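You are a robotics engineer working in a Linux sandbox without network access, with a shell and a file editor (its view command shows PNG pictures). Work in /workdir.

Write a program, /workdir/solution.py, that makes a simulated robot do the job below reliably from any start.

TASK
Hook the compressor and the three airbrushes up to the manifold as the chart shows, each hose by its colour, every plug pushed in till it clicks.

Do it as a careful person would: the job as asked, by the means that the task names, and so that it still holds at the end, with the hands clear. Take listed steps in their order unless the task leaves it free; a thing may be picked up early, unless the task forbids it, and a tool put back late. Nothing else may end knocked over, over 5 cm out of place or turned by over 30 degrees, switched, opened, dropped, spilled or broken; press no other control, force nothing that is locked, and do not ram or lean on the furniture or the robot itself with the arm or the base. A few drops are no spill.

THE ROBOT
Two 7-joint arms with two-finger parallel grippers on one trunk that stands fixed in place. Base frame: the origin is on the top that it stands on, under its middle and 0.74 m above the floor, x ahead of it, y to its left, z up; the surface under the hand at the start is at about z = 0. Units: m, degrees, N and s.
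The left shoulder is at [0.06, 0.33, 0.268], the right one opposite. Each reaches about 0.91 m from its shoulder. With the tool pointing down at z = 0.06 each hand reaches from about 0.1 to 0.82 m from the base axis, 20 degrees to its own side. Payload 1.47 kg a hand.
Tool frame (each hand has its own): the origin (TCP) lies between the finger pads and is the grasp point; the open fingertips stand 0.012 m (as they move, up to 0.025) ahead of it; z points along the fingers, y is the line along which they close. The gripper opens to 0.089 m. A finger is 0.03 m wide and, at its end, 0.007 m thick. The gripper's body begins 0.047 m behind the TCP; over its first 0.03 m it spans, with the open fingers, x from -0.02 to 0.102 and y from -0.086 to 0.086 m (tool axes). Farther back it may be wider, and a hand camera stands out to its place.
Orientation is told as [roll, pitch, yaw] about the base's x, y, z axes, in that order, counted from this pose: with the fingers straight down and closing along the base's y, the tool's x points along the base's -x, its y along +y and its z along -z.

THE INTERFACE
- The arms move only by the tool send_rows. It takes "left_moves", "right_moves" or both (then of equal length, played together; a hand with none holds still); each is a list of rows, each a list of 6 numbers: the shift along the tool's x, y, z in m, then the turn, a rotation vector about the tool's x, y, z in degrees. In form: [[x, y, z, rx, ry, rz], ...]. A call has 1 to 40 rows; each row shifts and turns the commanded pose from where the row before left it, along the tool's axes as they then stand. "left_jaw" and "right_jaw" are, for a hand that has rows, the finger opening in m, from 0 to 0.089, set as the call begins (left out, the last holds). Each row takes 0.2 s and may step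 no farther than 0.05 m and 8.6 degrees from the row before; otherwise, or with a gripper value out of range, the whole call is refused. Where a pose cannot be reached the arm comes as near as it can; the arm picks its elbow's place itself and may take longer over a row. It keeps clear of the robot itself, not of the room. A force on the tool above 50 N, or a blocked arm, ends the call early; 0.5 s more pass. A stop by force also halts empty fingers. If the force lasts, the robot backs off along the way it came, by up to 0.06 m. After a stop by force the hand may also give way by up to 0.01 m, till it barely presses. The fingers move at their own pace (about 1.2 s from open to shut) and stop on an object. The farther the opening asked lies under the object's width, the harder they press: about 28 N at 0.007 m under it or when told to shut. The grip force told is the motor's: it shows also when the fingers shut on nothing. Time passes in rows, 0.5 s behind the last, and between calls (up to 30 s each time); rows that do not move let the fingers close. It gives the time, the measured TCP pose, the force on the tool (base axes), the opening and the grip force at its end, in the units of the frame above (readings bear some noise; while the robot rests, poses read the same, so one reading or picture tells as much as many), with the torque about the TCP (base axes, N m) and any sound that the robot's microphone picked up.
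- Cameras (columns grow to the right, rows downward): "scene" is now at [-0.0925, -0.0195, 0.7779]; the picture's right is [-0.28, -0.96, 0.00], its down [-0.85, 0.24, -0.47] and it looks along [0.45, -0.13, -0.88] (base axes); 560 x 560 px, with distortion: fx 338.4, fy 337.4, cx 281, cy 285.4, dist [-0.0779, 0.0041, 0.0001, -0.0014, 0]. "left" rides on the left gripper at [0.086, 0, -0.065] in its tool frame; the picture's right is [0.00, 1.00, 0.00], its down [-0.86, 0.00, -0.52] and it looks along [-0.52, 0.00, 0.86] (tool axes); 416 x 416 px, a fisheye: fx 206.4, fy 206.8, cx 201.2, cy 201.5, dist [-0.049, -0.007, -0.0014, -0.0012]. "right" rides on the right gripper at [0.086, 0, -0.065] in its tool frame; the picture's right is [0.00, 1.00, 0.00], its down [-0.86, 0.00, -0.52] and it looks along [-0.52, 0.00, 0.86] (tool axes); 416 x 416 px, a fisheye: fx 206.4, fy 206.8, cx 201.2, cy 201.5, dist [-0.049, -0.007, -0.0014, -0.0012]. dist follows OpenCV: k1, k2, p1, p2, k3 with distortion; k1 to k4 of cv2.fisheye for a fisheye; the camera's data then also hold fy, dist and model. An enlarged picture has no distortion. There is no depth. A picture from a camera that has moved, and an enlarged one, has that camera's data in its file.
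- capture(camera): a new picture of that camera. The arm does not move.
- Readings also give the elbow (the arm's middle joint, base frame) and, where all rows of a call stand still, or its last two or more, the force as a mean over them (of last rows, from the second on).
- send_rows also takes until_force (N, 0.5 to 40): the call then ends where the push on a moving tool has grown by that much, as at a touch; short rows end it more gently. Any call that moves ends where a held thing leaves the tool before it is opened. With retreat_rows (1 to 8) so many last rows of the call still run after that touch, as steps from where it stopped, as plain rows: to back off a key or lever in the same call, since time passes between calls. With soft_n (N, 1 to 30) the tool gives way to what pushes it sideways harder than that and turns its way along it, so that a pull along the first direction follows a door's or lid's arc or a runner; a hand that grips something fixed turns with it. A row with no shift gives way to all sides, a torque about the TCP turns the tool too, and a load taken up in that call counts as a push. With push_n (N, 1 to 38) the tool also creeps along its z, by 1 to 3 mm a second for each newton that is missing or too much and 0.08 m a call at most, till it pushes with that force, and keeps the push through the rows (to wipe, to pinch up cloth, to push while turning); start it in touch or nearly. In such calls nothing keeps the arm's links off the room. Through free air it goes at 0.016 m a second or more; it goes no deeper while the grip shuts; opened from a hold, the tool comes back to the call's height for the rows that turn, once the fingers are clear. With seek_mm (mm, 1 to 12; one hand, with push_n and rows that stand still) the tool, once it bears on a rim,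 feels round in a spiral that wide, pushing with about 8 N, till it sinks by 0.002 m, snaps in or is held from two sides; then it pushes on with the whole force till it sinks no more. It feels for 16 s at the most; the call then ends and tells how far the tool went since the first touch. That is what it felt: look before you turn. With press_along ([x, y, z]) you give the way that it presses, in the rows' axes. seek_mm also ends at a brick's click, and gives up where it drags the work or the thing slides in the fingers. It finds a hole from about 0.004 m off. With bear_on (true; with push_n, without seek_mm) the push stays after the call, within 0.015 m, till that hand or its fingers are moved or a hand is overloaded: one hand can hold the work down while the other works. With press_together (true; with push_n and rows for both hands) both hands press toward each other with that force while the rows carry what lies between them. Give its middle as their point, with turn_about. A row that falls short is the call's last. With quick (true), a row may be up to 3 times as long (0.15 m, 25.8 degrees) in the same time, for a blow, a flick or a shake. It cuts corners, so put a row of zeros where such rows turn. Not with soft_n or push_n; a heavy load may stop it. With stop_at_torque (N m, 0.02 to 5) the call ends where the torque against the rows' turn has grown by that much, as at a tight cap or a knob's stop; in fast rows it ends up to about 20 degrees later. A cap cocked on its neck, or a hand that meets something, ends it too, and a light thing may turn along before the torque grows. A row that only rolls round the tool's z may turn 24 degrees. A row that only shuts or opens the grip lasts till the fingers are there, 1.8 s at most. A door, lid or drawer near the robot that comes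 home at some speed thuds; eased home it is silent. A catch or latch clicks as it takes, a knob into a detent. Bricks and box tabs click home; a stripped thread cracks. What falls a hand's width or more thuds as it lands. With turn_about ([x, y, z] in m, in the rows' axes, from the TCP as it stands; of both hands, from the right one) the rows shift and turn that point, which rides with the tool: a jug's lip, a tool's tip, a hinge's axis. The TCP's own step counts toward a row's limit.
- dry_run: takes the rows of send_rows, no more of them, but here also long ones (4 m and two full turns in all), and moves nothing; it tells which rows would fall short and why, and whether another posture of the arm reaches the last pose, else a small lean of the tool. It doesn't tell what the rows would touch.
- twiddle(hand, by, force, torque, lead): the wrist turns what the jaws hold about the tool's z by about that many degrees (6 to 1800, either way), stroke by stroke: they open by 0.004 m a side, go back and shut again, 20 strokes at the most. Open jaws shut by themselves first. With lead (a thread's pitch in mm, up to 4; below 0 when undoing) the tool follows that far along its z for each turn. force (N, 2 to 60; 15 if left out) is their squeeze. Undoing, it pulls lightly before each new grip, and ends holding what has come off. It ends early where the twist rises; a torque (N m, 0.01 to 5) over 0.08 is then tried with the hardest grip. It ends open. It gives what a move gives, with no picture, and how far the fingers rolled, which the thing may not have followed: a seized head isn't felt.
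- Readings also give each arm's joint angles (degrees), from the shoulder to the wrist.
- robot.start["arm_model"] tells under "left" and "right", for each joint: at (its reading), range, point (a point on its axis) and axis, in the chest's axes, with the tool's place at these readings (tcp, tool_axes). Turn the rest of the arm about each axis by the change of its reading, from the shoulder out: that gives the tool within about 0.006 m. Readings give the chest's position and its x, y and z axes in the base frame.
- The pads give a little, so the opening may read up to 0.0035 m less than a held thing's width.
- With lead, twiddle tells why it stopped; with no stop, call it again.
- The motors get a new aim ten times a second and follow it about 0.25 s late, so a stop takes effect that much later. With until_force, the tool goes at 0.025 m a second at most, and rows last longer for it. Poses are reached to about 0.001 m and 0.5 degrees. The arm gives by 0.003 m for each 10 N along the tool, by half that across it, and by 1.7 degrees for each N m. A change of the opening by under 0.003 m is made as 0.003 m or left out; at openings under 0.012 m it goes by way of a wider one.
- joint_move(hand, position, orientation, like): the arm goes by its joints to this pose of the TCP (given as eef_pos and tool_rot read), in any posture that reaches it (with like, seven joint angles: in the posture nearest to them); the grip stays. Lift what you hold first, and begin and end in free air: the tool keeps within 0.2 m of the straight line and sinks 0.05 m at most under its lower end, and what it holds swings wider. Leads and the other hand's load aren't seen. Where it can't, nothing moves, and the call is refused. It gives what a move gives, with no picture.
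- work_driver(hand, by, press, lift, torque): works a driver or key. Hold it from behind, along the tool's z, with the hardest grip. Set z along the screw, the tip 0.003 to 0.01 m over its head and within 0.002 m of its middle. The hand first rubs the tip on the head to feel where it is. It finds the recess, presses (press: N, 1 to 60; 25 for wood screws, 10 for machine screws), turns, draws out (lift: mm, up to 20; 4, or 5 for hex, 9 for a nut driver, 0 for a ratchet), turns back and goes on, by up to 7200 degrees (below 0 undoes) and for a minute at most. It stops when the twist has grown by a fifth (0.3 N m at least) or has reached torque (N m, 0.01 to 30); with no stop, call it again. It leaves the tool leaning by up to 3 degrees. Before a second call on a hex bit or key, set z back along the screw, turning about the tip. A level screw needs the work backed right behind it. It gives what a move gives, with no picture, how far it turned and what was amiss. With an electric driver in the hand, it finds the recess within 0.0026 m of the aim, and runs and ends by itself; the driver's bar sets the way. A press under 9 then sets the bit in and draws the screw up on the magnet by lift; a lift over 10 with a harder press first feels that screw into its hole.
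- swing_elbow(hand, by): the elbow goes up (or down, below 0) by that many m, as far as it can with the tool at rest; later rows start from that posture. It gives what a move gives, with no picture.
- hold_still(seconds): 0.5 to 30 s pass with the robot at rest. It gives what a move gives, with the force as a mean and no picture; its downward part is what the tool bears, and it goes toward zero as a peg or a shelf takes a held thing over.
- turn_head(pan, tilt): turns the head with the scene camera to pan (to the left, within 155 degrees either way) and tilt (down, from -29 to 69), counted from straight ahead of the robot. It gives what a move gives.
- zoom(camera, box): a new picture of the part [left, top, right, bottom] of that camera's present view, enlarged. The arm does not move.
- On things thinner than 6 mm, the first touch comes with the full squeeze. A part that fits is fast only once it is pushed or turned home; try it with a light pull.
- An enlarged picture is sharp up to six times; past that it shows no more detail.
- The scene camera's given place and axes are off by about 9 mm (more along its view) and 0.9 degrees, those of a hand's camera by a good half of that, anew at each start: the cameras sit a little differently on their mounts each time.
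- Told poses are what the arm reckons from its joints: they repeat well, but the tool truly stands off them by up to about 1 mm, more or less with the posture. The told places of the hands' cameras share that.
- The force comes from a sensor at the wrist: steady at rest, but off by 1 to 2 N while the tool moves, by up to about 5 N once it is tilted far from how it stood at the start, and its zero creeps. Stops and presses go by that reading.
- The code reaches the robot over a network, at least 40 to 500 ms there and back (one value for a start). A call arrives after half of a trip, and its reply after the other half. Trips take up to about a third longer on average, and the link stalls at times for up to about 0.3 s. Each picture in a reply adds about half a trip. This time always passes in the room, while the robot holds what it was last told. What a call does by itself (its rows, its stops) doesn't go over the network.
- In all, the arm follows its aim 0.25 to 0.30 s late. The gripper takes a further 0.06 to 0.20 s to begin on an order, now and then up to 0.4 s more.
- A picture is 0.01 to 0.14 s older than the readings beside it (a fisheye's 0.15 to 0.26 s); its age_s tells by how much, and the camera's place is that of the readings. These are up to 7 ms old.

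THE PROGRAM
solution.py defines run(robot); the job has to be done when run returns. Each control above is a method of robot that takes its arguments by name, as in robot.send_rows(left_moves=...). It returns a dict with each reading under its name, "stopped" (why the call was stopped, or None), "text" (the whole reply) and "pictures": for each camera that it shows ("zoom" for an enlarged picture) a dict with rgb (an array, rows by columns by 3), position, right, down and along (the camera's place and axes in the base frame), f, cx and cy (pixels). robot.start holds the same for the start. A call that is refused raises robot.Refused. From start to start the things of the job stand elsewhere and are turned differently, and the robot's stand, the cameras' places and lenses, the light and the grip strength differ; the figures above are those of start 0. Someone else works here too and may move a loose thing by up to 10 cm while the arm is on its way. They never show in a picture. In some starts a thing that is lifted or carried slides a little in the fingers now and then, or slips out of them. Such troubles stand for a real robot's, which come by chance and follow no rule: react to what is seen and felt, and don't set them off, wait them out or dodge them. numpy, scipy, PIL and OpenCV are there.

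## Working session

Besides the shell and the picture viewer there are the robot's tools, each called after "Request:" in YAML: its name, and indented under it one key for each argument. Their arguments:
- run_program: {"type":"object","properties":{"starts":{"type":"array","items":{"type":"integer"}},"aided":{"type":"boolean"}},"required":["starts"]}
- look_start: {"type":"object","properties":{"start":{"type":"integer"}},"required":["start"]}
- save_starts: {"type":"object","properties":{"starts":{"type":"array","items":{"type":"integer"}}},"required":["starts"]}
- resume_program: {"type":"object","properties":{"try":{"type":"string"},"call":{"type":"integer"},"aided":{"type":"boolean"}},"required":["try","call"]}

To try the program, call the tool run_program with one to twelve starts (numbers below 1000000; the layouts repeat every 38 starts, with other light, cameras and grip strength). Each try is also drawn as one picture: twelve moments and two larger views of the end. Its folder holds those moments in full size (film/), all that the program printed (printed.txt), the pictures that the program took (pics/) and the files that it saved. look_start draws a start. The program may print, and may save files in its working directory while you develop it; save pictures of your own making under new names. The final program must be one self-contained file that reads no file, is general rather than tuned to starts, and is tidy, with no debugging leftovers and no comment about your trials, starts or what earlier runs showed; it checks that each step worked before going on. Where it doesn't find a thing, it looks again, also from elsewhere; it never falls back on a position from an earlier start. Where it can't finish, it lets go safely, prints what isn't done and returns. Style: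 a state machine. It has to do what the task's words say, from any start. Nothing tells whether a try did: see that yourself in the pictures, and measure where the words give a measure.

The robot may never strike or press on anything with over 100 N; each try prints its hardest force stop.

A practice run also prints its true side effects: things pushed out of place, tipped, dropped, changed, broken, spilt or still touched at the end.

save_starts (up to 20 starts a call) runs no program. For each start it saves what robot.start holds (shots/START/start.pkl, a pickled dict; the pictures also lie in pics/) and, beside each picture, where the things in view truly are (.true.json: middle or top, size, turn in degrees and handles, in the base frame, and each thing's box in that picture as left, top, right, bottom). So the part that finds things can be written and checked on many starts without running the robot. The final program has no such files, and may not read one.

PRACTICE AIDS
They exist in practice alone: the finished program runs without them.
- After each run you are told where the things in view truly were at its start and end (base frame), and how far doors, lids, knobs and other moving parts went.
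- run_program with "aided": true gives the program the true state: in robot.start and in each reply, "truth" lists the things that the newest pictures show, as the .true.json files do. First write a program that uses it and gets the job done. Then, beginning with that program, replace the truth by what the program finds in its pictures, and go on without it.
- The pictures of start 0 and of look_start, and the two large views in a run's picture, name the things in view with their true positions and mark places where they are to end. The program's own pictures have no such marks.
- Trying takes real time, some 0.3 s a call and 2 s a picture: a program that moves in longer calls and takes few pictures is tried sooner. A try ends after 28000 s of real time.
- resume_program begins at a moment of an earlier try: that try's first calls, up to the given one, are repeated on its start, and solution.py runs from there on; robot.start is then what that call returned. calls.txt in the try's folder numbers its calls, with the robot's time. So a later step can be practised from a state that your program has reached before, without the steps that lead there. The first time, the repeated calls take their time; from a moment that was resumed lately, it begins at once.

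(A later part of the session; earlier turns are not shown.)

```bash
cd /workdir && cat dev/debug.py dev/ed.py dev/data.py dev/t_fetch.py dev/tops.py dev/handpics.py dev/t_regrip.py dev/t_aim.py; ls runs; nproc; free -g
```

```text
_print = print
def print(*a):
    line = ' '.join(map(str, a))
    open('log.txt', 'a').write(line + '\n')
    if line.startswith(('Not done', 'All plugs')): _print(line)

_call = Rig.call
def _logged(self, control, **a):
    r = _call(self, control, **a)
    if r.get('truth') is not None: self.truth = r['truth']
    if (r.get('stopped') and 'as much as was asked' not in r['stopped']) or ('heard' in r['text'] and 'heard: snap' not in r['text']):
        print('   [%s %.0f] %s %s' % (control, r['clock'], r.get('stopped') or '', [l for l in r['text'].splitlines() if 'heard' in l]))
    return r
Rig.call = _logged

def DEBUG_AIM(job, view, guess, fitted, share, free, share2, mouth, likeness):
    A = level_axes(job.socket.yaw); r = lambda v: ' '.join('%.1f' % x for x in v)
    T = [t for t in getattr(job.rig, 'truth', []) if t['name'] == NAMES[job.socket.colour] + ' hose plug']
    tt = ''
    if T:
        t = min(T, key=lambda t: np.linalg.norm(t['centre'] - guess[:3]))
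        tt = 'TRUE %s y%.0f t%.0f' % (r(A @ (t['centre'] - guess[:3]) * 1000), wrap(2 * (t['yaw'] + 90 - job.socket.yaw)) / 2, t['tilt'])
    print('    fit %s | %s s%.2f free %s | %s s%.2f hole %s l%.2f at %s %s' % (r(A @ (fitted - guess)[:3] * 1000), r(np.degrees(fitted - guess)[3:]), share, r(A @ (free - guess)[:3] * 1000), r(np.degrees(free - guess)[3:]), share2, r((A @ (mouth - job.socket.mouth) * 1000)[:2]), likeness, r(mouth[:2] * 1000), tt))
    import pickle
    DEBUG_AIM.n = getattr(DEBUG_AIM, 'n', 0) + 1
    v = copy.copy(view); v.__dict__.pop('paint', None)
    pickle.dump(dict(view=v.__dict__, guess=guess, truth=T, socket=dict(job.socket.__dict__), hand=job.arm.hand), open('aim%02d.pkl' % DEBUG_AIM.n, 'wb'))


def DEBUG_FETCH(job, planner):
    m = job.move; p = job.plug
    at = '%s %.0f' % (p.place[:2].round(3), p.yaw) if p else 'unseen'
    if not m: print('  no move for', job.socket.name, at, len(planner.points)); return
    i = round(m.length / HOSE_STEP); g = m.grasp
    planner.move_for(i, g)
    print('  fetch %s %s: %s %s l%.2f lean%s at %s %.0f to %s %.0f -> %s %.0f c%.2f t%.0f' % (job.socket.name, at, g.arm.hand, 'plug' if g.part is PLUG else 'hose', m.length, g.lean, g.place[:2].round(3), g.yaw, m.lay.place[:2].round(3), m.lay.yaw, planner.predicted[0][:2].round(3), planner.predicted[1], m.cost, job.rig.readings['clock']))
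def sub(path, old, new, count=1):
    path='/workdir/src/'+path if '/' not in path else path
    s=open(path).read(); assert s.count(old)>=1, (path, old); open(path,'w').write(s.replace(old,new,count))
def between(path, a, b, new):
    path='/workdir/src/'+path if '/' not in path else path
    s=open(path).read(); i=s.index(a); j=s.index(b,i); open(path,'w').write(s[:i]+new+s[j:])
import pickle, glob, sys, os
sys.path.insert(0,'/workdir/src'); sys.path.insert(0,'/workdir/dev')
def load(k):
    for r in ('012','011','010'):
        f='/workdir/runs/%s_start%d/P.pkl'%(r,k)
        if os.path.exists(f): return pickle.load(open(f,'rb'))
def start(k): return pickle.load(open('/workdir/shots/%d/start.pkl'%k,'rb'))
def truth_of(P,name):
    for v in P.values():
        if isinstance(v,dict) and v.get('truth'):
            for t in v['truth']:
                if t['name']==name: return t
def program(g):
    for f in sorted(glob.glob('/workdir/src/[a-z]_*.py')): exec(compile(open(f).read(),f,'exec'),g)
def pic(run,n):
    import json, cv2
    f=glob.glob('/workdir/runs/%s/pics/%03d_*.json'%(run,n))[0]
    j=json.load(open(f)); j['rgb']=cv2.imread(f.replace('.json','.png'))[:,:,::-1].copy(); return j
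exec(open('dev/t_geo.py').read().split("if __name__=='__main__':\n  ims=[]\n  for k in (0,1,6,16)")[0])
np.set_printoptions(precision=2)
from multiprocessing import Pool
class R: pass
def one(k):
    P=load(k); F=scene_fix(P); B=P['B']; C=P['C']; yaw=C['yaw']+90; S=np.array(C['centre'])-.095*heading(yaw); S[2]=.055
    r=R(); r.start=start(k); job=Job(r); rig=job.rig; rig.scene=View(P['scene'])
    tm=np.array([[B[0]-.043,B[1]+d,.055] for d in (.39,.33,.27,.21)]); ta=np.array([[B[0]-.043,B[1]+d,.093] for d in (.085,0,-.085)])
    job.bench=b=Bench(tm,ta,[TEAL,PINK,BLUE],[PINK,BLUE,TEAL],tm[0]+[.1,.03,0]); b.outlet=Socket('compressor',S,yaw,BLACK,'left',1); rig.boxes=b.boxes()
    for h,a in rig.arms.items():
        p=PARKS[h]; j=a.chain.postures(p.place,p.yaw,p.axes)[0][1]
        rig.readings.update({h+'_eef_pos':p.place,h+'_tool_rot':tool_angles(p.axes),h+'_joint angles':j,h+'_width':.03})
    job.views=[View(P[n]).moved(*F) for n in 'LR']; job.plugs=job.loose_plugs(job.views); T=TopView(job.views)
    cols=np.array([(0,0,0),(255,60,120),(40,60,255),(0,170,170),(230,170,0)])
    im=np.uint8(np.clip(255-T.paint@(255-cols)*.6,0,255)); pt=lambda p: tuple(int(x) for x in T.project(np.array(p)))
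    im[:,int((B[0]-.043+.1)/.002):]=235
    for s in b.sockets: cv2.circle(im,pt(s.mouth),5,(200,120,0),-1)
    out=[]
    for s in b.sockets:
        if s.stage==2 or job.direct_grasp(s): continue
        t0=time.time(); f=Fetch(rig,b,s,T,job.plug_for(s),job.plug_for(b.mate(s))); m=f.best(); t=time.time()-t0
        if not m: out.append('%s NONE %.0fs'%(s.name,t)); continue
        g=m.grasp; f.move_for(round(m.length/HOSE_STEP),g); c=tuple(int(x) for x in cols[s.colour])
        out.append('%s%s %s%s l%.2f %s y%.0f c%.2f %.0fs'%(s.name[-4:],'' if f.plug else '?',g.arm.hand[0],'P' if g.part is PLUG else 'H',m.length,g.lean,g.yaw,m.cost,t))
        cv2.arrowedLine(im,pt(g.place),pt(m.lay.place),(0,160,0),2,tipLength=.15); p,y=f.predicted
        cv2.line(im,pt(p-.025*heading(y)),pt(p+.025*heading(y)),c,5); cv2.line(im,pt(m.lay.place),pt(p),c,1)
    return np.ascontiguousarray(im[100:700,80:360].transpose(1,0,2)[::-1,::-1]),'%d '%k+' | '.join(out)
if __name__=='__main__':
    res=Pool(4).map(one,range(20))
    for _,t in res: print(t)
    sheet([r[0] for r in res],'v/a.png',cols=4,size=(450,210),labels=range(20))
# top views of every inspect of a run: python3 dev/tops.py run [first last]
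import sys, json
sys.path.insert(0,'dev'); from data import *; from util import *
program(globals())
d='runs/%s/pics/'%sys.argv[1]
fs=sorted((f for f in os.listdir(d) if f.endswith('.json')),key=lambda f:int(f.split('_')[0]))
def view(f):
    j=json.load(open(d+f)); j['rgb']=cv2.imread(d+f.replace('json','png'))[:,:,::-1]; return View(j)
groups=[];cur=[]
for f in fs:
    j=json.load(open(d+f))
    if 'zoom' in f and j['position'][2]>.7 and j['f']<1500: cur.append(f)
    else:
        if len(cur)>=3: groups.append(cur[-3:])
        cur=[]
if len(cur)>=3: groups.append(cur[-3:])
a,b=(int(sys.argv[2]),int(sys.argv[3])) if len(sys.argv)>2 else (0,99)
ims=[];labs=[]
X,Y=np.meshgrid(np.arange(.62,.04,-.0022),np.arange(.5,-.68,-.0022),indexing='ij'); pts=np.dstack([X,Y,0*X+.004])
for i,g in list(enumerate(groups))[a:b]:
    im=np.zeros(X.shape+(3,),np.uint8)
    for f in g:
        v=view(f); m=v.covers(pts); im[m]=sample(np.ascontiguousarray(v.rgb),v.project(pts))[m]
    for x in (.2,.3,.4):
        for y in np.arange(-.6,.5,.1): cv2.circle(im,(int((.5-y)/.0022),int((.62-x)/.0022)),2 if abs(y)<.01 else 1,(0,0,0),-1)
    ims.append(im); labs.append('%d @%s'%(i,g[0][:-10]))
print(len(groups)); sheet(ims,'v/a.png',cols=3,labels=labs)
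# hand zooms of a run between picture numbers: python3 dev/handpics.py run first last
import sys, json
sys.path.insert(0,'dev'); from data import *; from util import *
ims=[];labs=[]
for spec in sys.argv[1:]:
    run,a,b=spec.split(':'); d='runs/%s/pics/'%run
    for f in sorted((f for f in os.listdir(d) if f.endswith('zoom.json')),key=lambda f:int(f.split('_')[0])):
        n=int(f.split('_')[0]); j=json.load(open(d+f))
        if int(a)<=n<=int(b) and j['position'][2]<.25:
            ims.append(cv2.imread(d+f.replace('json','png'))); labs.append('%s %d (%.2f %.2f)'%(run[9:],n,*j['position'][:2]))
print(len(ims)); sheet(ims[:18],'v/a.png',cols=6,size=270,labels=labs,bgr=True)
exec(open('dev/t_fetch.py').read().split("    job.views=")[0]+'''
    for s in b.fixed: s.state=SEATED
    so=b.outlet; so.state=STARTED; out=[]
    middle=so.mouth+(STARTED_DEPTH-TRUE_TIP)*so.way
    def P_(roll,pitch,back=0): return Pose(middle-(GRASP_BEHIND+back)*so.way,so.yaw,np.array([roll,pitch,0])@level_axes(so.yaw)).drawn_back(.016)
    rig.boxes=b.boxes(without=[so])
    ins=[min(least_gap(rig.boxes,gripper_balls(*(lambda p:(p.place,p.axes))(P_(r,0,bk)),.015)) for bk in (-.006,0,.02,.04)) for r in (0,-8,-15,-22)]
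    for roll in (15,8,0,-8,-15,-22):
        rig.boxes=b.boxes(without=[so]); pose=P_(roll,0); arm=job.right
        hand=least_gap(rig.boxes,gripper_balls(pose.place,pose.axes,.024))
        ps=[(arm.chain.slack(j),j) for _,j in arm.chain.postures(pose.place,pose.yaw,pose.axes) if least_gap(rig.boxes,arm.chain.balls(j))>0]
        ps=[p for p in ps if p[0]>8]
        if hand<=0 or not ps: continue
        rig.readings.update({'right_eef_pos':pose.place,'right_tool_rot':tool_angles(pose.axes),'right_joint angles':ps[0][1],'right_width':.015})
        rig.boxes=b.boxes(without=[so,'compressor']); best=(-1,)
        for along,toward,spin,lean in itertools.product((.06,.085,.11),(-90,-120),(135,180,225),(30,42)):
            top=Pose(so.mouth+np.array([along,.04,.055])@level_axes(so.yaw),toward+spin,lean*heading(toward-90)); top=top.drawn_back(tip_reach(0))
            f=job.left.posture(top)
            if f and job.left.chain.slack(f[0])>8 and job.left.posture(top.shifted(.04*UP)): best=max(best,(round(f[1]*1000),along,toward,spin,lean))
        out.append('%d:%.0f/%s'%(roll,hand*1000,best[0]))
        if len(out)==3: break
    return '%d dx%.2f dy%.2f y%.0f ins %s  %s %s'%(k,*(S-tm[0])[:2],yaw,np.int32(np.array(ins)*1000),' '.join(out),best)
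for t in Pool(2).map(one,[0,3,6,7,9,11,12,13,15,19,5,8]): print(t)
''')
import sys; sys.path.insert(0,'dev'); from data import *; from util import *
program(globals()); np.set_printoptions(precision=1,suppress=True,linewidth=200)
rows=[]
for f in sorted(glob.glob('runs/016*/aim*.pkl')):
    d=pickle.load(open(f,'rb')); v=View.__new__(View); v.__dict__=d['view']; g=d['guess']; s=d['socket']; A=level_axes(s['yaw'])
    if not d['truth']: continue
    t=min(d['truth'],key=lambda t:np.linalg.norm(t['centre']-g[:3]))
    outline=functools.partial(plug_outline,v,s['colour'],held=True)
    shifts=grid(span(.012,.001),span(.002,.001),[0.])@A; res=[]
    for p in (0,-8,-16,8):
        g2=g.copy(); g2[4]=math.radians(p)
        r,sh=fit_outline(v,outline,g2,[.01,.01,.01,.1,.1],shifts,.0012); res.append((sh,r))
    sh,r=max(res,key=lambda x:x[0]); pit=np.degrees([x[1][4] for x in res])
    rows.append([*(A@(r[:3]-t['centre'])*1000),np.degrees(r[4]),t['tilt']-90,sh])
    if abs(t['tilt']-90)>3.5 or abs(np.degrees(r[4]))>3.5: print(f[9:],round(t['tilt']-90),pit,[round(x[0],2) for x in res],np.array(rows[-1][:3]))
R=np.array(rows); print(R.mean(0),R.std(0))
002_start1
003_start0
004_start0
005_start0
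006_start0
007_start0
008_start0
009_start18
009_start4
010_start0
010_start12
011_start1
011_start2
011_start3
011_start4
011_start5
011_start6
011_start7
011_start8
011_start9
012_start10
012_start11
012_start13
012_start14
012_start15
012_start16
012_start17
012_start18
012_start19
012_start2
013_start0
014_start0
015_start0
015_start1
016_start0
016_start1
016_start14
016_start5
016_start7
016_start9
017_start0
2
               total        used        free      shared  buff/cache   available
Mem:               3           0           3           0           0           3
Swap:              0           0           0
```

View /workdir/start0/pics/000_scene.png

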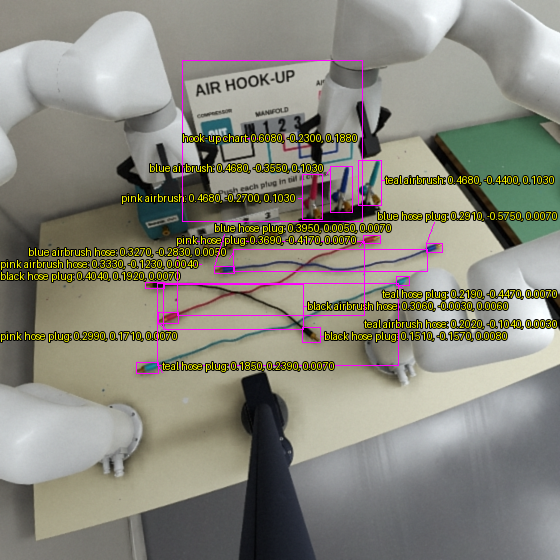

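```bash
cd /workdir && ls runs/016_start0 runs/016_start0/film; for k in 0 7 14; do echo == $k; grep -v "^    " runs/016_start$k/log.txt | cut -c1-220; done
```

```text
runs/016_start0:
aim01.pkl
aim02.pkl
aim03.pkl
aim04.pkl
aim05.pkl
aim06.pkl
aim07.pkl
aim08.pkl
calls.txt
film
film.png
log.txt
pics
printed.txt
solution.py

runs/016_start0/film:
00_0s.png
01_41s.png
02_80s.png
03_128s.png
04_182s.png
05_244s.png
06_349s.png
07_428s.png
08_480s.png
09_548s.png
10_628s.png
11_694s.png
== 0
manifold IN: the black plug is in
  fetch port 3 [0.395 0.005] 80: right plug l0.01 lean(15, 0) at [ 0.393 -0.006] -100 to [ 0.252 -0.036] -86 -> [ 0.258 -0.028] 94 c0.12 t133
fetch: there is no room for the fingers
  fetch port 3 [0.395 0.005] 81: left plug l0.01 lean(-15, 0) at [ 0.393 -0.006] 81 to [ 0.252 -0.066] 94 -> [ 0.258 -0.028] 94 c0.11 t151
port 3: the blue plug is in
  regrip [0. 0. 0.] 0.009133669362654343
  hold 105 [-26.  15.  -0.] 0.026090146891408497
compressor: the black plug is in
  fetch port 2 [0.3  0.17] 98: left hose l0.07 lean(0, 0) at [0.31  0.099] 94 to [0.34  0.174] 94 -> [0.336 0.246] 94 c0.11 t331
   [joint_move 356] stopped (left hand): the force on the tool passed its limit at 71 N (the readings are from after the stop); the commanded pose is now the measured one []
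inspect: the left arm was stopped: stopped (left hand): the force on the tool passed its limit at 71 N (the readings are from after the stop); the commanded pose is now the measured one
   [joint_move 357] stopped (left hand): the force on the tool passed its limit at 62 N (the readings are from after the stop); the commanded pose is now the measured one []
inspect: the left arm was stopped: stopped (left hand): the force on the tool passed its limit at 62 N (the readings are from after the stop); the commanded pose is now the measured one
   [joint_move 358] stopped (left hand): the force on the tool passed its limit at 64 N (the readings are from after the stop); the commanded pose is now the measured one []
inspect: the left arm was stopped: stopped (left hand): the force on the tool passed its limit at 64 N (the readings are from after the stop); the commanded pose is now the measured one
   [joint_move 359] stopped (left hand): the force on the tool passed its limit at 62 N (the readings are from after the stop); the commanded pose is now the measured one []
inspect: the left arm was stopped: stopped (left hand): the force on the tool passed its limit at 62 N (the readings are from after the stop); the commanded pose is now the measured one
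port 2: the pink plug is in
  fetch port 1 [0.187 0.238] 92: left plug l0.01 lean(15, 0) at [0.187 0.227] 92 to [0.343 0.271] 80 -> [0.339 0.28 ] 80 c0.14 t406
port 1: the teal plug is in
  fetch pink airbrush [ 0.422 -0.425] -51: right hose l0.07 lean(0, 0) at [ 0.374 -0.371] -47 to [ 0.314 -0.431] -79 -> [ 0.327 -0.502] -79 c0.14 t480
pink airbrush: the pink plug is in
blue airbrush: the blue plug is in
  fetch teal airbrush [ 0.203 -0.424] -56: right plug l0.01 lean(-15, 0) at [ 0.197 -0.415] -56 to [ 0.278 -0.489] -82 -> [ 0.273 -0.498] -82 c0.12 t628
teal airbrush: the teal plug is in
All plugs have clicked in.
== 7
  fetch manifold IN [ 0.433 -0.241] -99: right hose l0.09 lean(0, 0) at [ 0.451 -0.154] -100 to [ 0.421 -0.259] -100 -> [ 0.405 -0.346] -100 c0.16 t34
fetch: the right arm finds no way
  fetch manifold IN [ 0.432 -0.242] -106: right hose l0.09 lean(0, 0) at [ 0.45  -0.156] -100 to [ 0.42  -0.261] -102 -> [ 0.402 -0.347] -102 c0.14 t68
fetch: the right arm finds no way
  fetch manifold IN [ 0.43  -0.261] -104: right hose l0.12 lean(0, 0) at [ 0.454 -0.144] -286 to [ 0.424 -0.249] -283 -> [ 0.398 -0.366] -103 c0.20 t100
fetch: the right arm finds no way
  fetch manifold IN [ 0.442 -0.263] -98: right plug l0.01 lean(15, 0) at [ 0.444 -0.252] -98 to [ 0.393 -0.371] -101 -> [ 0.397 -0.35 ] -102 c0.13 t140
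  fetch manifold IN [ 0.397 -0.382] -101: right hose l0.07 lean(0, 0) at [ 0.408 -0.312] -94 to [ 0.408 -0.432] -98 -> [ 0.415 -0.518] -96 c0.05 t169
  fetch compressor [ 0.461 -0.059] 82: right hose l0.09 lean(0, 0) at [ 0.448 -0.146] -101 to [ 0.253 -0.071] -71 -> [0.224 0.012] 109 c0.20 t200
manifold IN: the black plug is in
port 2: the pink plug is in
port 1: the teal plug is in
  fetch port 3 [0.396 0.121] 66: left plug l0.01 lean(-15, 0) at [0.391 0.111] 66 to [0.385 0.156] 86 -> [0.392 0.164] 86 c0.10 t386
port 3: the blue plug is in
  regrip [0. 0. 0.] 0.018639784970287468
  hold 15 [-26.  15.  -0.] 0.030785467683525927
compressor: the black plug is in
pink airbrush: the pink plug is in
blue airbrush: the blue plug is in
teal airbrush: the teal plug is in
All plugs have clicked in.
== 14
  fetch manifold IN [ 0.389 -0.289] -74: left hose l0.36 lean(0, 0) at [0.359 0.058] 70 to [ 0.149 -0.077] 41 -> [ 0.293 -0.193] -15 c0.43 t40
manifold IN: the black plug is in
  fetch port 3 [0.417 0.132] 32: left hose l0.06 lean(0, 0) at [0.37  0.102] 32 to [0.385 0.117] 81 -> [0.393 0.172] 81 c0.12 t138
  regrip [0. 0. 0.] 0.02744393669920553
port 3: the blue plug is in
port 2: the pink plug is in
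port 1: the teal plug is in
  fetch compressor unseen: right hose l0.06 lean(0, 0) at [ 0.133 -0.028] -203 to [ 0.193 -0.058] -105 -> [ 0.179 -0.112] -105 c0.35 t377
   [joint_move 416]  ['heard: thud']
  fetch compressor [ 0.149 -0.187] -132: right hose l0.06 lean(0, 0) at [ 0.189 -0.148] -134 to [ 0.309 -0.163] -95 -> [ 0.342 -0.219] -88 c0.18 t421
  fetch compressor [ 0.293 -0.232] -86: right plug l0.01 lean(0, 0) at [ 0.292 -0.221] -86 to [ 0.322 -0.191] -87 -> [ 0.322 -0.199] -87 c0.02 t460
  fetch compressor [ 0.323 -0.208] -72: right plug l0.01 lean(0, 0) at [ 0.319 -0.197] -72 to [ 0.364 -0.197] -81 -> [ 0.365 -0.22 ] -84 c0.03 t498
  fetch compressor [ 0.369 -0.21 ] -61: right hose l0.07 lean(0, 0) at [ 0.334 -0.147] -65 to [ 0.319 -0.132] -89 -> [ 0.315 -0.219] -93 c0.03 t532
blue airbrush: the blue plug is in
  regrip [15. -3.  0.] 0.0295
  hold 105 [-26.  15.  -0.] 0.03549614002138313
compressor: the black plug is in
  fetch pink airbrush [ 0.251 -0.363] -80: right plug l0.01 lean(-15, 0) at [ 0.249 -0.352] -80 to [ 0.33  -0.411] -81 -> [ 0.325 -0.42 ] -81 c0.10 t755
pink airbrush: the pink plug is in
  fetch teal airbrush [ 0.176 -0.404] -73: right plug l0.01 lean(0, 18) at [ 0.173 -0.393] -73 to [ 0.308 -0.436] -83 -> [ 0.309 -0.446] -83 c0.13 t840
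teal airbrush: the teal plug is in
All plugs have clicked in.
```

View /workdir/runs/016_start0/film.png

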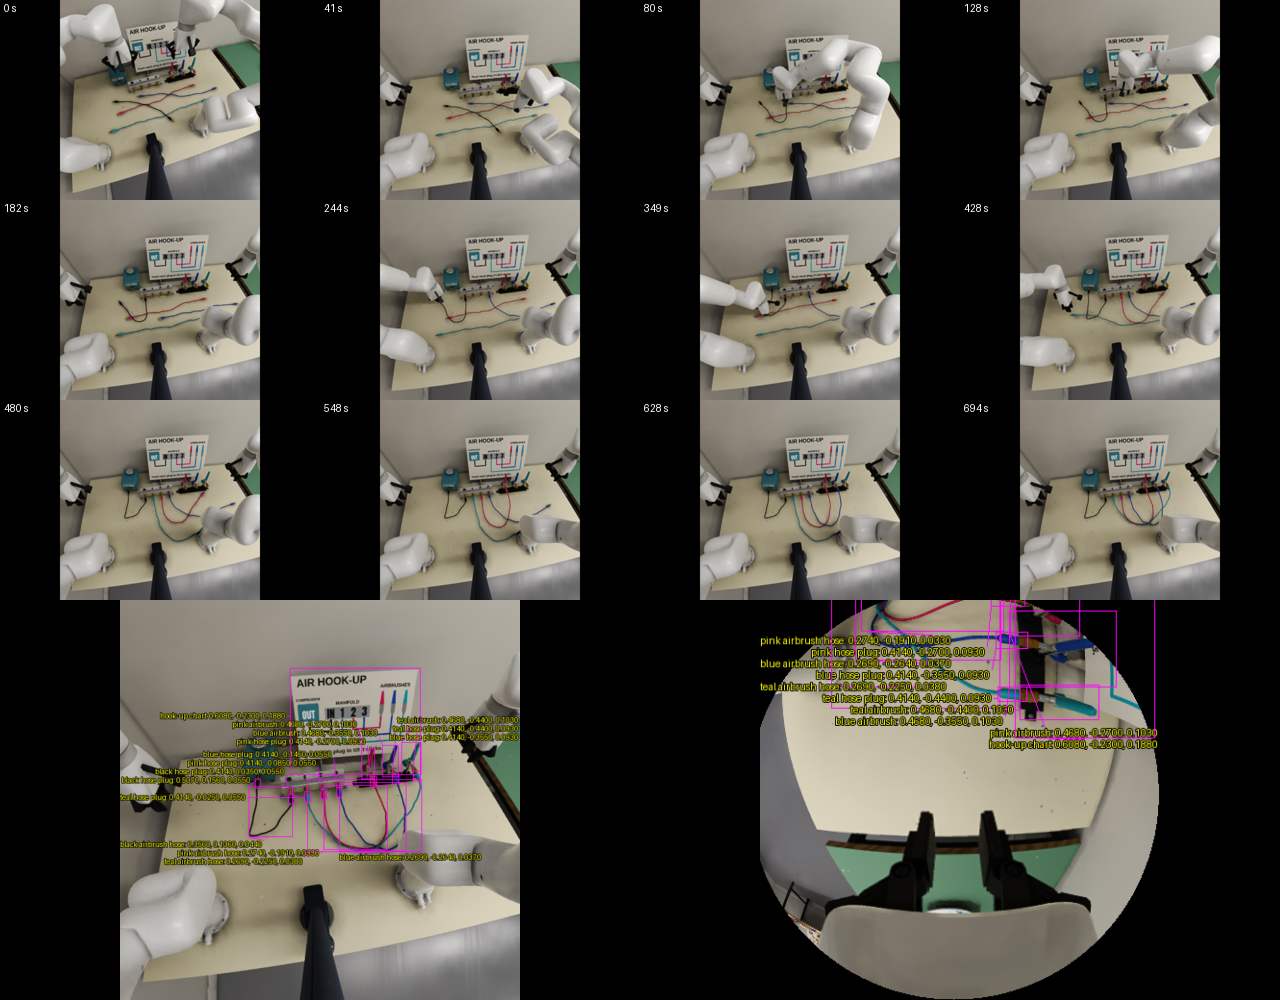

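```bash
cd /workdir && sed -n 1,60p runs/016_start0/calls.txt | cut -c1-160; grep -n "thud" -B3 -A3 runs/016_start14/log.txt | cut -c1-200; cat runs/017_start0/printed.txt | head -40; cat dev/probe.py
```

```text
1 1.6 s send_rows
2 3.0 s joint_move
3 4.4 s joint_move
4 4.5 s zoom
5 5.7 s joint_move
6 7.4 s send_rows
7 9.3 s joint_move
8 11.0 s joint_move
9 11.1 s zoom
10 12.7 s joint_move
11 14.2 s joint_move
12 15.4 s turn_head
13 15.4 s capture
14 15.5 s zoom
15 15.6 s zoom
16 15.7 s zoom
17 15.8 s zoom
18 17.4 s joint_move
19 18.7 s joint_move
20 20.4 s joint_move
21 20.5 s zoom
22 20.6 s zoom
23 20.7 s zoom
24 20.8 s zoom
25 22.8 s joint_move
26 23.0 s zoom
27 23.1 s zoom
28 23.3 s zoom
29 23.4 s zoom
30 25.4 s joint_move
31 27.2 s joint_move
32 28.4 s joint_move
33 29.8 s joint_move
34 31.0 s joint_move
35 31.1 s zoom
36 31.2 s zoom
37 31.3 s zoom
38 32.6 s joint_move
39 33.9 s joint_move
40 34.0 s zoom
41 34.1 s zoom
42 34.2 s capture
43 34.3 s zoom
44 34.7 s zoom
45 34.8 s zoom
46 34.9 s zoom
47 35.3 s zoom
48 35.4 s zoom
49 35.5 s zoom
50 35.6 s zoom
51 35.7 s zoom
52 37.4 s send_rows
53 39.2 s joint_move
54 41.1 s joint_move
55 43.1 s joint_move
56 43.2 s zoom
57 44.5 s send_rows
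58 48.0 s send_rows
59 49.4 s send_rows
60 50.6 s send_rows
19-    push 15.9/18 ['snap']
20-port 1: the teal plug is in
21-  fetch compressor unseen: right hose l0.06 lean(0, 0) at [ 0.133 -0.028] -203 to [ 0.193 -0.058] -105 -> [ 0.179 -0.112] -105 c0.35 t377
22:   [joint_move 416]  ['heard: thud']
23-  fetch compressor [ 0.149 -0.187] -132: right hose l0.06 lean(0, 0) at [ 0.189 -0.148] -134 to [ 0.309 -0.163] -95 -> [ 0.342 -0.219] -88 c0.18 t421
24-  fetch compressor [ 0.293 -0.232] -86: right plug l0.01 lean(0, 0) at [ 0.292 -0.221] -86 to [ 0.322 -0.191] -87 -> [ 0.322 -0.199] -87 c0.02 t460
25-  fetch compressor [ 0.323 -0.208] -72: right plug l0.01 lean(0, 0) at [ 0.319 -0.197] -72 to [ 0.364 -0.197] -81 -> [ 0.365 -0.22 ] -84 c0.03 t498
left [[0.3381, 0.1887, 0.1677], [-3.8, 3.3, 90.7], [8.0, -14.5, -9.9], [-0.46, -0.28, 0.13], 0.0289, [24.6, -31.3, 1.7, 157.3, 2.8, 49.2, -64.9]]
right [[0.3309, -0.5193, 0.2902], [-0.1, 0.0, -89.9], [-0.4, 0.4, -0.3], [-0.06, -0.06, 0.01], 0.0296, [-36.8, -29.0, 1.5, 133.9, 0.7, 75.2, -125.8]]
import numpy as np, cv2
def run(robot):
    s=robot.start
    for h in ('left','right'): print(h,[s[h+'_'+k] for k in ('eef_pos','tool_rot','force','torque','width','joint angles')])
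    ims=[robot.capture(camera=c)['pictures'][c]['rgb'] for c in ('scene','left','right')]
    ims.append(robot.zoom(camera='scene',box=[100,110,330,340])['pictures']['zoom']['rgb'])
    cv2.imwrite('probe.png',np.hstack([cv2.resize(i[:,:,::-1],(480,480)) for i in ims]))
```

```bash
cd /workdir && ls runs/017_start0; sed -n 1,400p runs/016_start0/calls.txt | awk '$2>328 && $2<366' | cut -c1-100 | tr '\n' ';'
```

```text
calls.txt
film
film.png
pics
printed.txt
probe.png
solution.py
304 329.9 s joint_move;305 331.2 s joint_move;306 331.3 s capture;307 331.4 s zoom;308 331.7 s zoom;309 331.8 s zoom;310 331.9 s zoom;311 332.2 s zoom;312 332.4 s zoom;313 332.4 s zoom;314 332.7 s zoom;315 332.8 s zoom;316 335.3 s send_rows;317 336.9 s joint_move;318 338.3 s joint_move;319 338.4 s zoom;320 339.6 s send_rows;321 342.1 s send_rows;322 343.5 s send_rows;323 344.5 s send_rows;324 345.6 s joint_move;325 346.8 s joint_move;326 347.6 s send_rows;327 349.4 s send_rows;328 350.7 s send_rows;329 351.9 s send_rows;330 352.9 s send_rows;331 354.4 s send_rows;332 355.5 s joint_move;333 356.6 s joint_move;334 357.7 s joint_move;335 358.7 s joint_move;336 360.0 s joint_move;337 361.2 s joint_move;338 361.3 s capture;339 361.4 s zoom;340 361.7 s zoom;341 361.8 s zoom;342 361.9 s zoom;343 362.4 s zoom;344 362.5 s zoom;345 362.6 s zoom;346 362.7 s zoom;347 362.8 s zoom;348 364.4 s send_rows;349 365.9 s joint_move;
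```

View /workdir/runs/017_start0/probe.png

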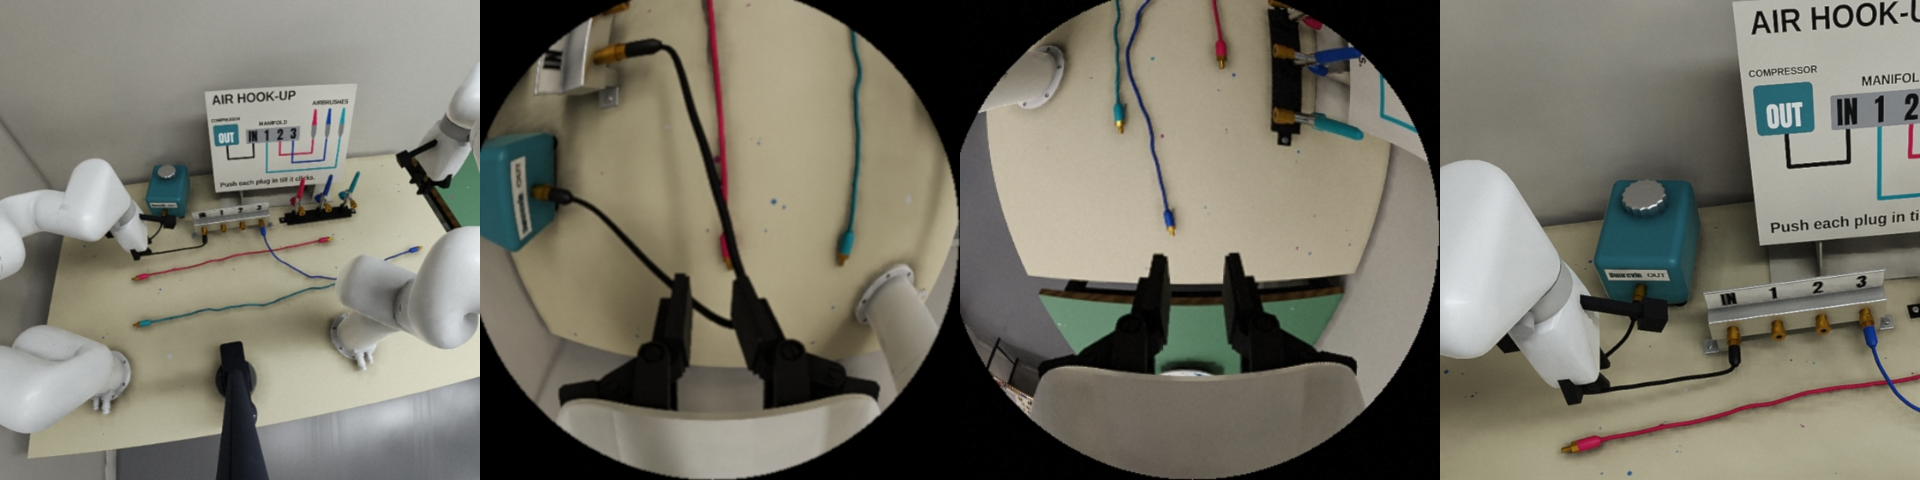

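```bash
cd /workdir && grep -h "fit" runs/016_start*/log.txt | cut -c1-200 | awk '{print}' | head -50; python3 dev/t_aim.py
```

```text
    fit -2.0 -0.0 -0.1 | 0.4 -1.1 s0.80 free -0.6 0.1 -1.4 | 0.3 -0.6 s0.87 hole -2.8 1.6 l0.79 at 423.0 36.5 TRUE -1.2 -0.9 0.6 y-6 t87
    fit -3.7 -0.1 -0.1 | 0.6 0.8 s0.83 free -2.6 -0.0 -1.0 | 0.6 1.5 s0.83 hole -1.6 -1.3 l0.74 at 423.8 -145.4 TRUE -4.5 0.8 0.3 y1 t90
    fit -1.7 0.2 -0.1 | 0.9 2.3 s0.60 free 0.3 0.3 -1.8 | 1.1 3.9 s0.70 hole -0.3 1.1 l0.77 at 524.5 130.2 TRUE -2.7 0.5 0.4 y1 t92
    fit -4.0 -0.1 -0.1 | 0.4 1.2 s0.73 free -2.3 0.0 -1.6 | 0.3 2.3 s0.87 hole -1.6 -0.1 l0.76 at 423.8 -84.8 TRUE -3.9 -0.4 -0.0 y0 t91
    fit -2.8 0.1 0.0 | 0.3 -4.3 s0.80 free -3.6 0.3 0.6 | 0.8 -4.8 s0.73 hole -1.4 0.4 l0.76 at 424.0 -24.8 TRUE -4.4 -0.0 1.1 y-12 t85
    fit -0.2 0.4 0.0 | 1.0 3.1 s0.87 free -0.2 0.3 -0.0 | 1.0 3.1 s0.83 hole -1.2 0.7 l0.76 at 422.7 -268.3 TRUE -0.6 -0.8 0.7 y1 t93
    fit -3.2 -0.1 -0.2 | -0.6 0.6 s0.80 free -2.0 -0.1 -1.3 | -0.8 1.4 s0.83 hole -1.3 -0.0 l0.77 at 423.6 -353.5 TRUE -2.4 -0.4 -0.4 y-1 t90
    fit -3.3 -0.3 -0.1 | -0.3 0.6 s0.83 free -2.3 -0.2 -1.0 | -0.4 1.1 s0.87 hole -2.4 -0.5 l0.80 at 423.1 -438.3 TRUE -3.0 -0.9 -0.2 y0 t90
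    fit -3.3 -0.1 -0.1 | 0.5 1.4 s0.70 free -1.6 -0.3 -1.9 | 0.1 3.0 s0.83 hole -3.3 -0.9 l0.77 at 470.6 -95.7 TRUE -1.9 0.7 0.5 y2 t91
    fit -3.7 -0.1 -0.2 | 0.2 0.2 s0.80 free -1.6 -0.1 -2.1 | 0.1 1.6 s0.97 hole -3.3 -0.4 l0.76 at 470.9 -35.9 TRUE -1.7 0.9 0.6 y-0 t90
    fit -3.3 -0.1 -0.2 | 0.6 0.0 s0.77 free -1.5 -0.1 -1.9 | 0.6 1.3 s0.97 hole -3.8 0.1 l0.74 at 470.6 24.0 TRUE -1.3 1.3 0.1 y-0 t90
    fit -3.3 -0.2 -0.1 | -0.7 0.9 s0.57 free -0.6 -0.1 -2.6 | -0.1 2.6 s0.80 hole -3.2 -0.2 l0.75 at 481.7 210.2 TRUE -0.8 1.1 1.1 y-3 t91
    fit -2.7 0.0 -0.1 | 0.2 0.3 s0.57 free -0.7 -0.2 -2.0 | -0.4 1.6 s0.80 hole -2.5 0.8 l0.75 at 472.2 84.5 TRUE -1.9 1.0 0.1 y-0 t90
    fit -3.2 -0.1 -0.1 | 0.1 1.0 s0.83 free -2.7 -0.1 -0.5 | 0.1 1.3 s0.83 hole -2.7 1.3 l0.75 at 472.3 -220.2 TRUE -2.9 0.1 -0.2 y1 t91
    fit -4.2 0.0 -0.2 | 0.6 -0.9 s0.73 free -2.9 0.1 -1.3 | 0.4 -0.3 s0.83 hole -2.8 0.4 l0.75 at 472.4 -305.2 TRUE -2.9 0.6 0.0 y-0 t90
    fit -5.5 -0.2 -0.1 | -0.2 -1.1 s0.73 free -4.4 -0.2 -1.2 | -0.1 -0.3 s0.80 hole -3.1 -0.5 l0.74 at 472.5 -390.2 TRUE -4.3 0.5 -0.5 y-0 t90
    fit -2.1 -0.0 -0.1 | -0.0 -0.2 s0.70 free 1.1 -0.2 -3.1 | -0.0 2.3 s0.90 hole -3.7 -1.3 l0.79 at 472.5 85.8 TRUE -1.7 -0.3 -0.3 y0 t90
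    fit -3.1 -0.7 -0.0 | 0.9 -0.6 s0.37 free -3.1 -0.2 -0.3 | -0.5 -7.7 s0.80 hole -2.7 -1.2 l0.71 at 473.1 -93.8 TRUE -4.2 -1.0 1.4 y-4 t81
    fit -4.6 -0.1 -0.1 | 0.3 0.7 s0.90 free -3.1 0.1 -1.5 | 0.0 1.7 s0.93 hole -3.0 -0.7 l0.73 at 473.1 -34.0 TRUE -4.1 -0.5 -0.2 y0 t90
    fit -4.5 -0.1 -0.1 | 0.4 0.3 s0.87 free -3.3 0.0 -1.3 | 0.2 1.1 s0.93 hole -2.7 -0.6 l0.73 at 473.1 25.7 TRUE -4.7 -0.7 0.4 y-1 t90
    fit -2.6 0.0 -0.2 | 0.1 -0.3 s0.63 free -1.1 0.0 -1.4 | 0.2 0.5 s0.77 hole -4.7 1.7 l0.76 at 472.6 -304.1 TRUE -0.9 -1.1 -0.6 y-1 t90
    fit -2.5 0.4 -0.1 | 1.5 -1.8 s0.73 free -1.9 0.5 -0.6 | 1.5 -1.9 s0.70 hole -3.2 -1.9 l0.54 at 489.9 223.8 TRUE -2.6 -0.6 0.6 y15 t88
    fit -1.9 -0.4 -0.0 | -1.0 -5.6 s0.77 free -2.5 -0.8 0.5 | -2.4 -5.8 s0.73 hole -2.6 0.6 l0.75 at 472.8 -219.4 TRUE -2.6 -0.5 0.7 y15 t84
    fit -3.1 -0.4 -0.1 | -1.1 -1.1 s0.73 free -2.7 -0.4 -0.4 | -1.2 -0.9 s0.73 hole -2.9 -0.2 l0.75 at 472.6 -389.2 TRUE -1.2 -0.4 -0.5 y0 t90
    fit -3.7 0.0 -0.1 | -0.5 0.7 s0.63 free -0.7 0.1 -3.0 | -0.5 3.0 s0.90 hole -3.2 -0.1 l0.75 at 471.6 135.0 TRUE -1.8 0.4 -0.4 y0 t90
    fit -0.7 0.7 -0.0 | -0.8 -0.5 s0.20 free 0.9 0.2 -1.6 | 0.8 -8.4 s0.60 hole -3.7 -1.2 l0.74 at 470.7 -44.9 TRUE -3.5 -0.2 2.5 y-27 t75
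    fit -1.0 -0.0 -0.2 | 0.1 -0.3 s0.77 free 0.2 -0.0 -1.4 | 0.2 0.8 s0.87 hole 0.4 -0.0 l0.74 at 471.1 -44.9 TRUE -0.3 -0.3 -0.1 y-1 t89
    fit -4.5 -0.1 -0.1 | 0.2 0.1 s0.73 free -3.0 -0.1 -1.5 | 0.2 1.5 s0.87 hole -4.0 -0.2 l0.73 at 470.4 74.9 TRUE -4.0 0.1 1.0 y0 t90
    fit -3.0 0.1 -0.2 | 0.5 -1.1 s0.70 free -1.0 0.1 -2.0 | 0.4 0.3 s0.80 hole -2.4 -1.9 l0.74 at 461.4 292.2 TRUE -1.5 0.3 0.3 y-0 t90
    fit -4.0 0.2 -0.2 | 0.3 -0.4 s0.80 free -2.7 0.2 -1.3 | 0.5 0.2 s0.87 hole -2.2 1.0 l0.74 at 471.6 -170.1 TRUE -2.0 0.5 0.3 y0 t90
    fit -2.5 -0.3 -0.2 | -0.8 -0.4 s0.77 free -1.2 -0.3 -1.4 | -0.8 0.5 s0.83 hole -2.6 0.0 l0.74 at 472.0 -255.2 TRUE -1.4 0.7 -0.4 y-1 t90
    fit -1.1 -0.1 -0.0 | -0.3 -4.3 s0.77 free -1.1 -0.6 -0.1 | -1.4 -4.6 s0.60 hole -3.3 -0.8 l0.73 at 471.1 15.0 TRUE -0.5 -0.4 1.8 y-3 t85
    fit -2.6 -0.3 -0.0 | -0.8 2.4 s0.73 free -2.0 -0.3 -0.5 | -0.9 2.8 s0.77 hole -2.7 -0.8 l0.74 at 472.0 -339.9 TRUE -1.7 0.0 0.3 y8 t93
    fit -3.2 0.3 -0.1 | 1.0 2.5 s0.77 free -2.0 0.3 -1.1 | 1.1 3.3 s0.87 hole -1.7 2.4 l0.85 at 472.1 86.5 TRUE -2.1 -1.1 0.1 y-1 t92
    fit -2.5 0.0 -0.2 | 0.3 0.0 s0.87 free -1.3 0.0 -1.4 | 0.3 1.1 s0.93 hole -3.4 0.2 l0.73 at 471.1 -33.6 TRUE -2.2 -1.1 0.6 y-1 t89
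    fit -1.6 0.0 -0.1 | 0.3 1.0 s0.93 free -1.2 0.0 -0.5 | 0.3 1.3 s0.93 hole -2.9 1.0 l0.73 at 471.1 26.1 TRUE -1.2 -1.1 0.7 y1 t90
    fit -1.6 0.0 -0.1 | 0.3 4.2 s0.90 free -0.4 0.0 -1.3 | 0.2 5.3 s1.00 hole -3.1 -0.5 l0.72 at 471.4 -93.6 TRUE -1.5 -1.2 1.1 y8 t93
    fit -2.6 0.0 -0.1 | -0.8 0.9 s0.60 free -0.1 -0.2 -2.1 | -0.3 1.7 s0.77 hole -1.7 0.6 l0.74 at 566.6 203.6 TRUE -1.9 -0.9 1.0 y1 t90
    fit -4.3 0.0 -0.1 | 0.2 1.2 s0.90 free -3.3 0.0 -1.0 | 0.1 1.5 s0.93 hole -2.2 0.5 l0.78 at 472.9 -218.5 TRUE -3.1 -0.7 -0.4 y-0 t90
    fit -4.2 -0.1 -0.1 | 0.6 0.7 s0.77 free -2.5 0.0 -1.7 | 0.6 1.7 s0.87 hole -1.9 0.1 l0.74 at 473.7 -303.4 TRUE -3.4 -0.8 -0.6 y-0 t90
    fit -4.6 -0.2 -0.1 | 0.2 0.2 s0.83 free -3.5 -0.2 -1.1 | 0.0 0.9 s0.90 hole -1.9 -0.7 l0.75 at 474.3 -388.9 TRUE -4.0 -1.0 -1.2 y-0 t90
    fit -1.7 0.0 -0.1 | -0.1 0.3 s0.67 free 0.9 0.1 -2.4 | -0.2 1.9 s0.93 hole -1.6 2.0 l0.77 at 473.9 85.0 TRUE -2.7 0.2 -0.5 y1 t90
    fit -3.9 -0.1 -0.1 | 0.5 0.0 s0.90 free -2.6 -0.1 -1.4 | 0.4 0.9 s0.93 hole -3.2 -0.1 l0.77 at 472.7 -35.1 TRUE -3.4 0.0 -0.3 y0 t90
    fit -3.0 -0.1 -0.2 | 0.2 0.2 s0.87 free -1.8 -0.0 -1.3 | 0.1 0.9 s0.93 hole -3.2 0.9 l0.76 at 472.7 25.1 TRUE -3.3 -0.3 -0.0 y0 t90
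    fit -3.2 -0.5 -0.2 | -1.2 -0.5 s0.70 free -1.8 -0.5 -1.4 | -1.2 0.3 s0.77 hole -2.1 1.3 l0.77 at 517.3 165.3 TRUE -3.4 0.1 -0.3 y0 t90
    fit -3.4 -0.1 -0.1 | 0.2 0.3 s0.73 free -1.6 -0.1 -1.9 | 0.2 1.8 s0.93 hole -3.5 -0.6 l0.76 at 472.4 -94.9 TRUE -2.7 0.0 0.1 y0 t90
start0/aim03.pkl 2 [  3.8  -8.9 -17.    3.9] [0.8, 0.53, 0.4, 0.7] [ 3.2 -0.2 -2.3]
start0/aim05.pkl -5 [ -4.6  -5.6 -18.5   3.5] [0.77, 0.47, 0.33, 0.53] [ 1.  -0.  -0.6]
start14/aim02.pkl -9 [ -7.4  -8.3 -17.2   6.7] [0.8, 0.67, 0.27, 0.27] [ 1.4  0.8 -1.9]
start14/aim07.pkl -6 [ -6.   -8.4 -16.3   2.1] [0.7, 0.63, 0.2, 0.5] [ 0.3  0.  -0.4]
start5/aim02.pkl -15 [ -9.   -9.3 -16.5  10.2] [0.53, 0.5, 0.5, 0.3] [ 3.6  0.2 -3.5]
start5/aim08.pkl -5 [ -4.3  -7.8 -16.1   1.9] [0.73, 0.53, 0.27, 0.53] [-0.5  0.3 -1.8]
start7/aim01.pkl 2 [  3.7  -9.8 -20.6   3.7] [0.83, 0.5, 0.53, 0.87] [ 0.4  1.2 -1.4]
start7/aim04.pkl 3 [  5.2  -7.1 -14.9   5.3] [1.0, 0.5, 0.5, 1.0] [ 1.   1.2 -2.4]
[ 0.9  0.1 -1.6  0.7 -0.7  0.9] [1.  0.7 0.9 2.8 3.  0.1]
```

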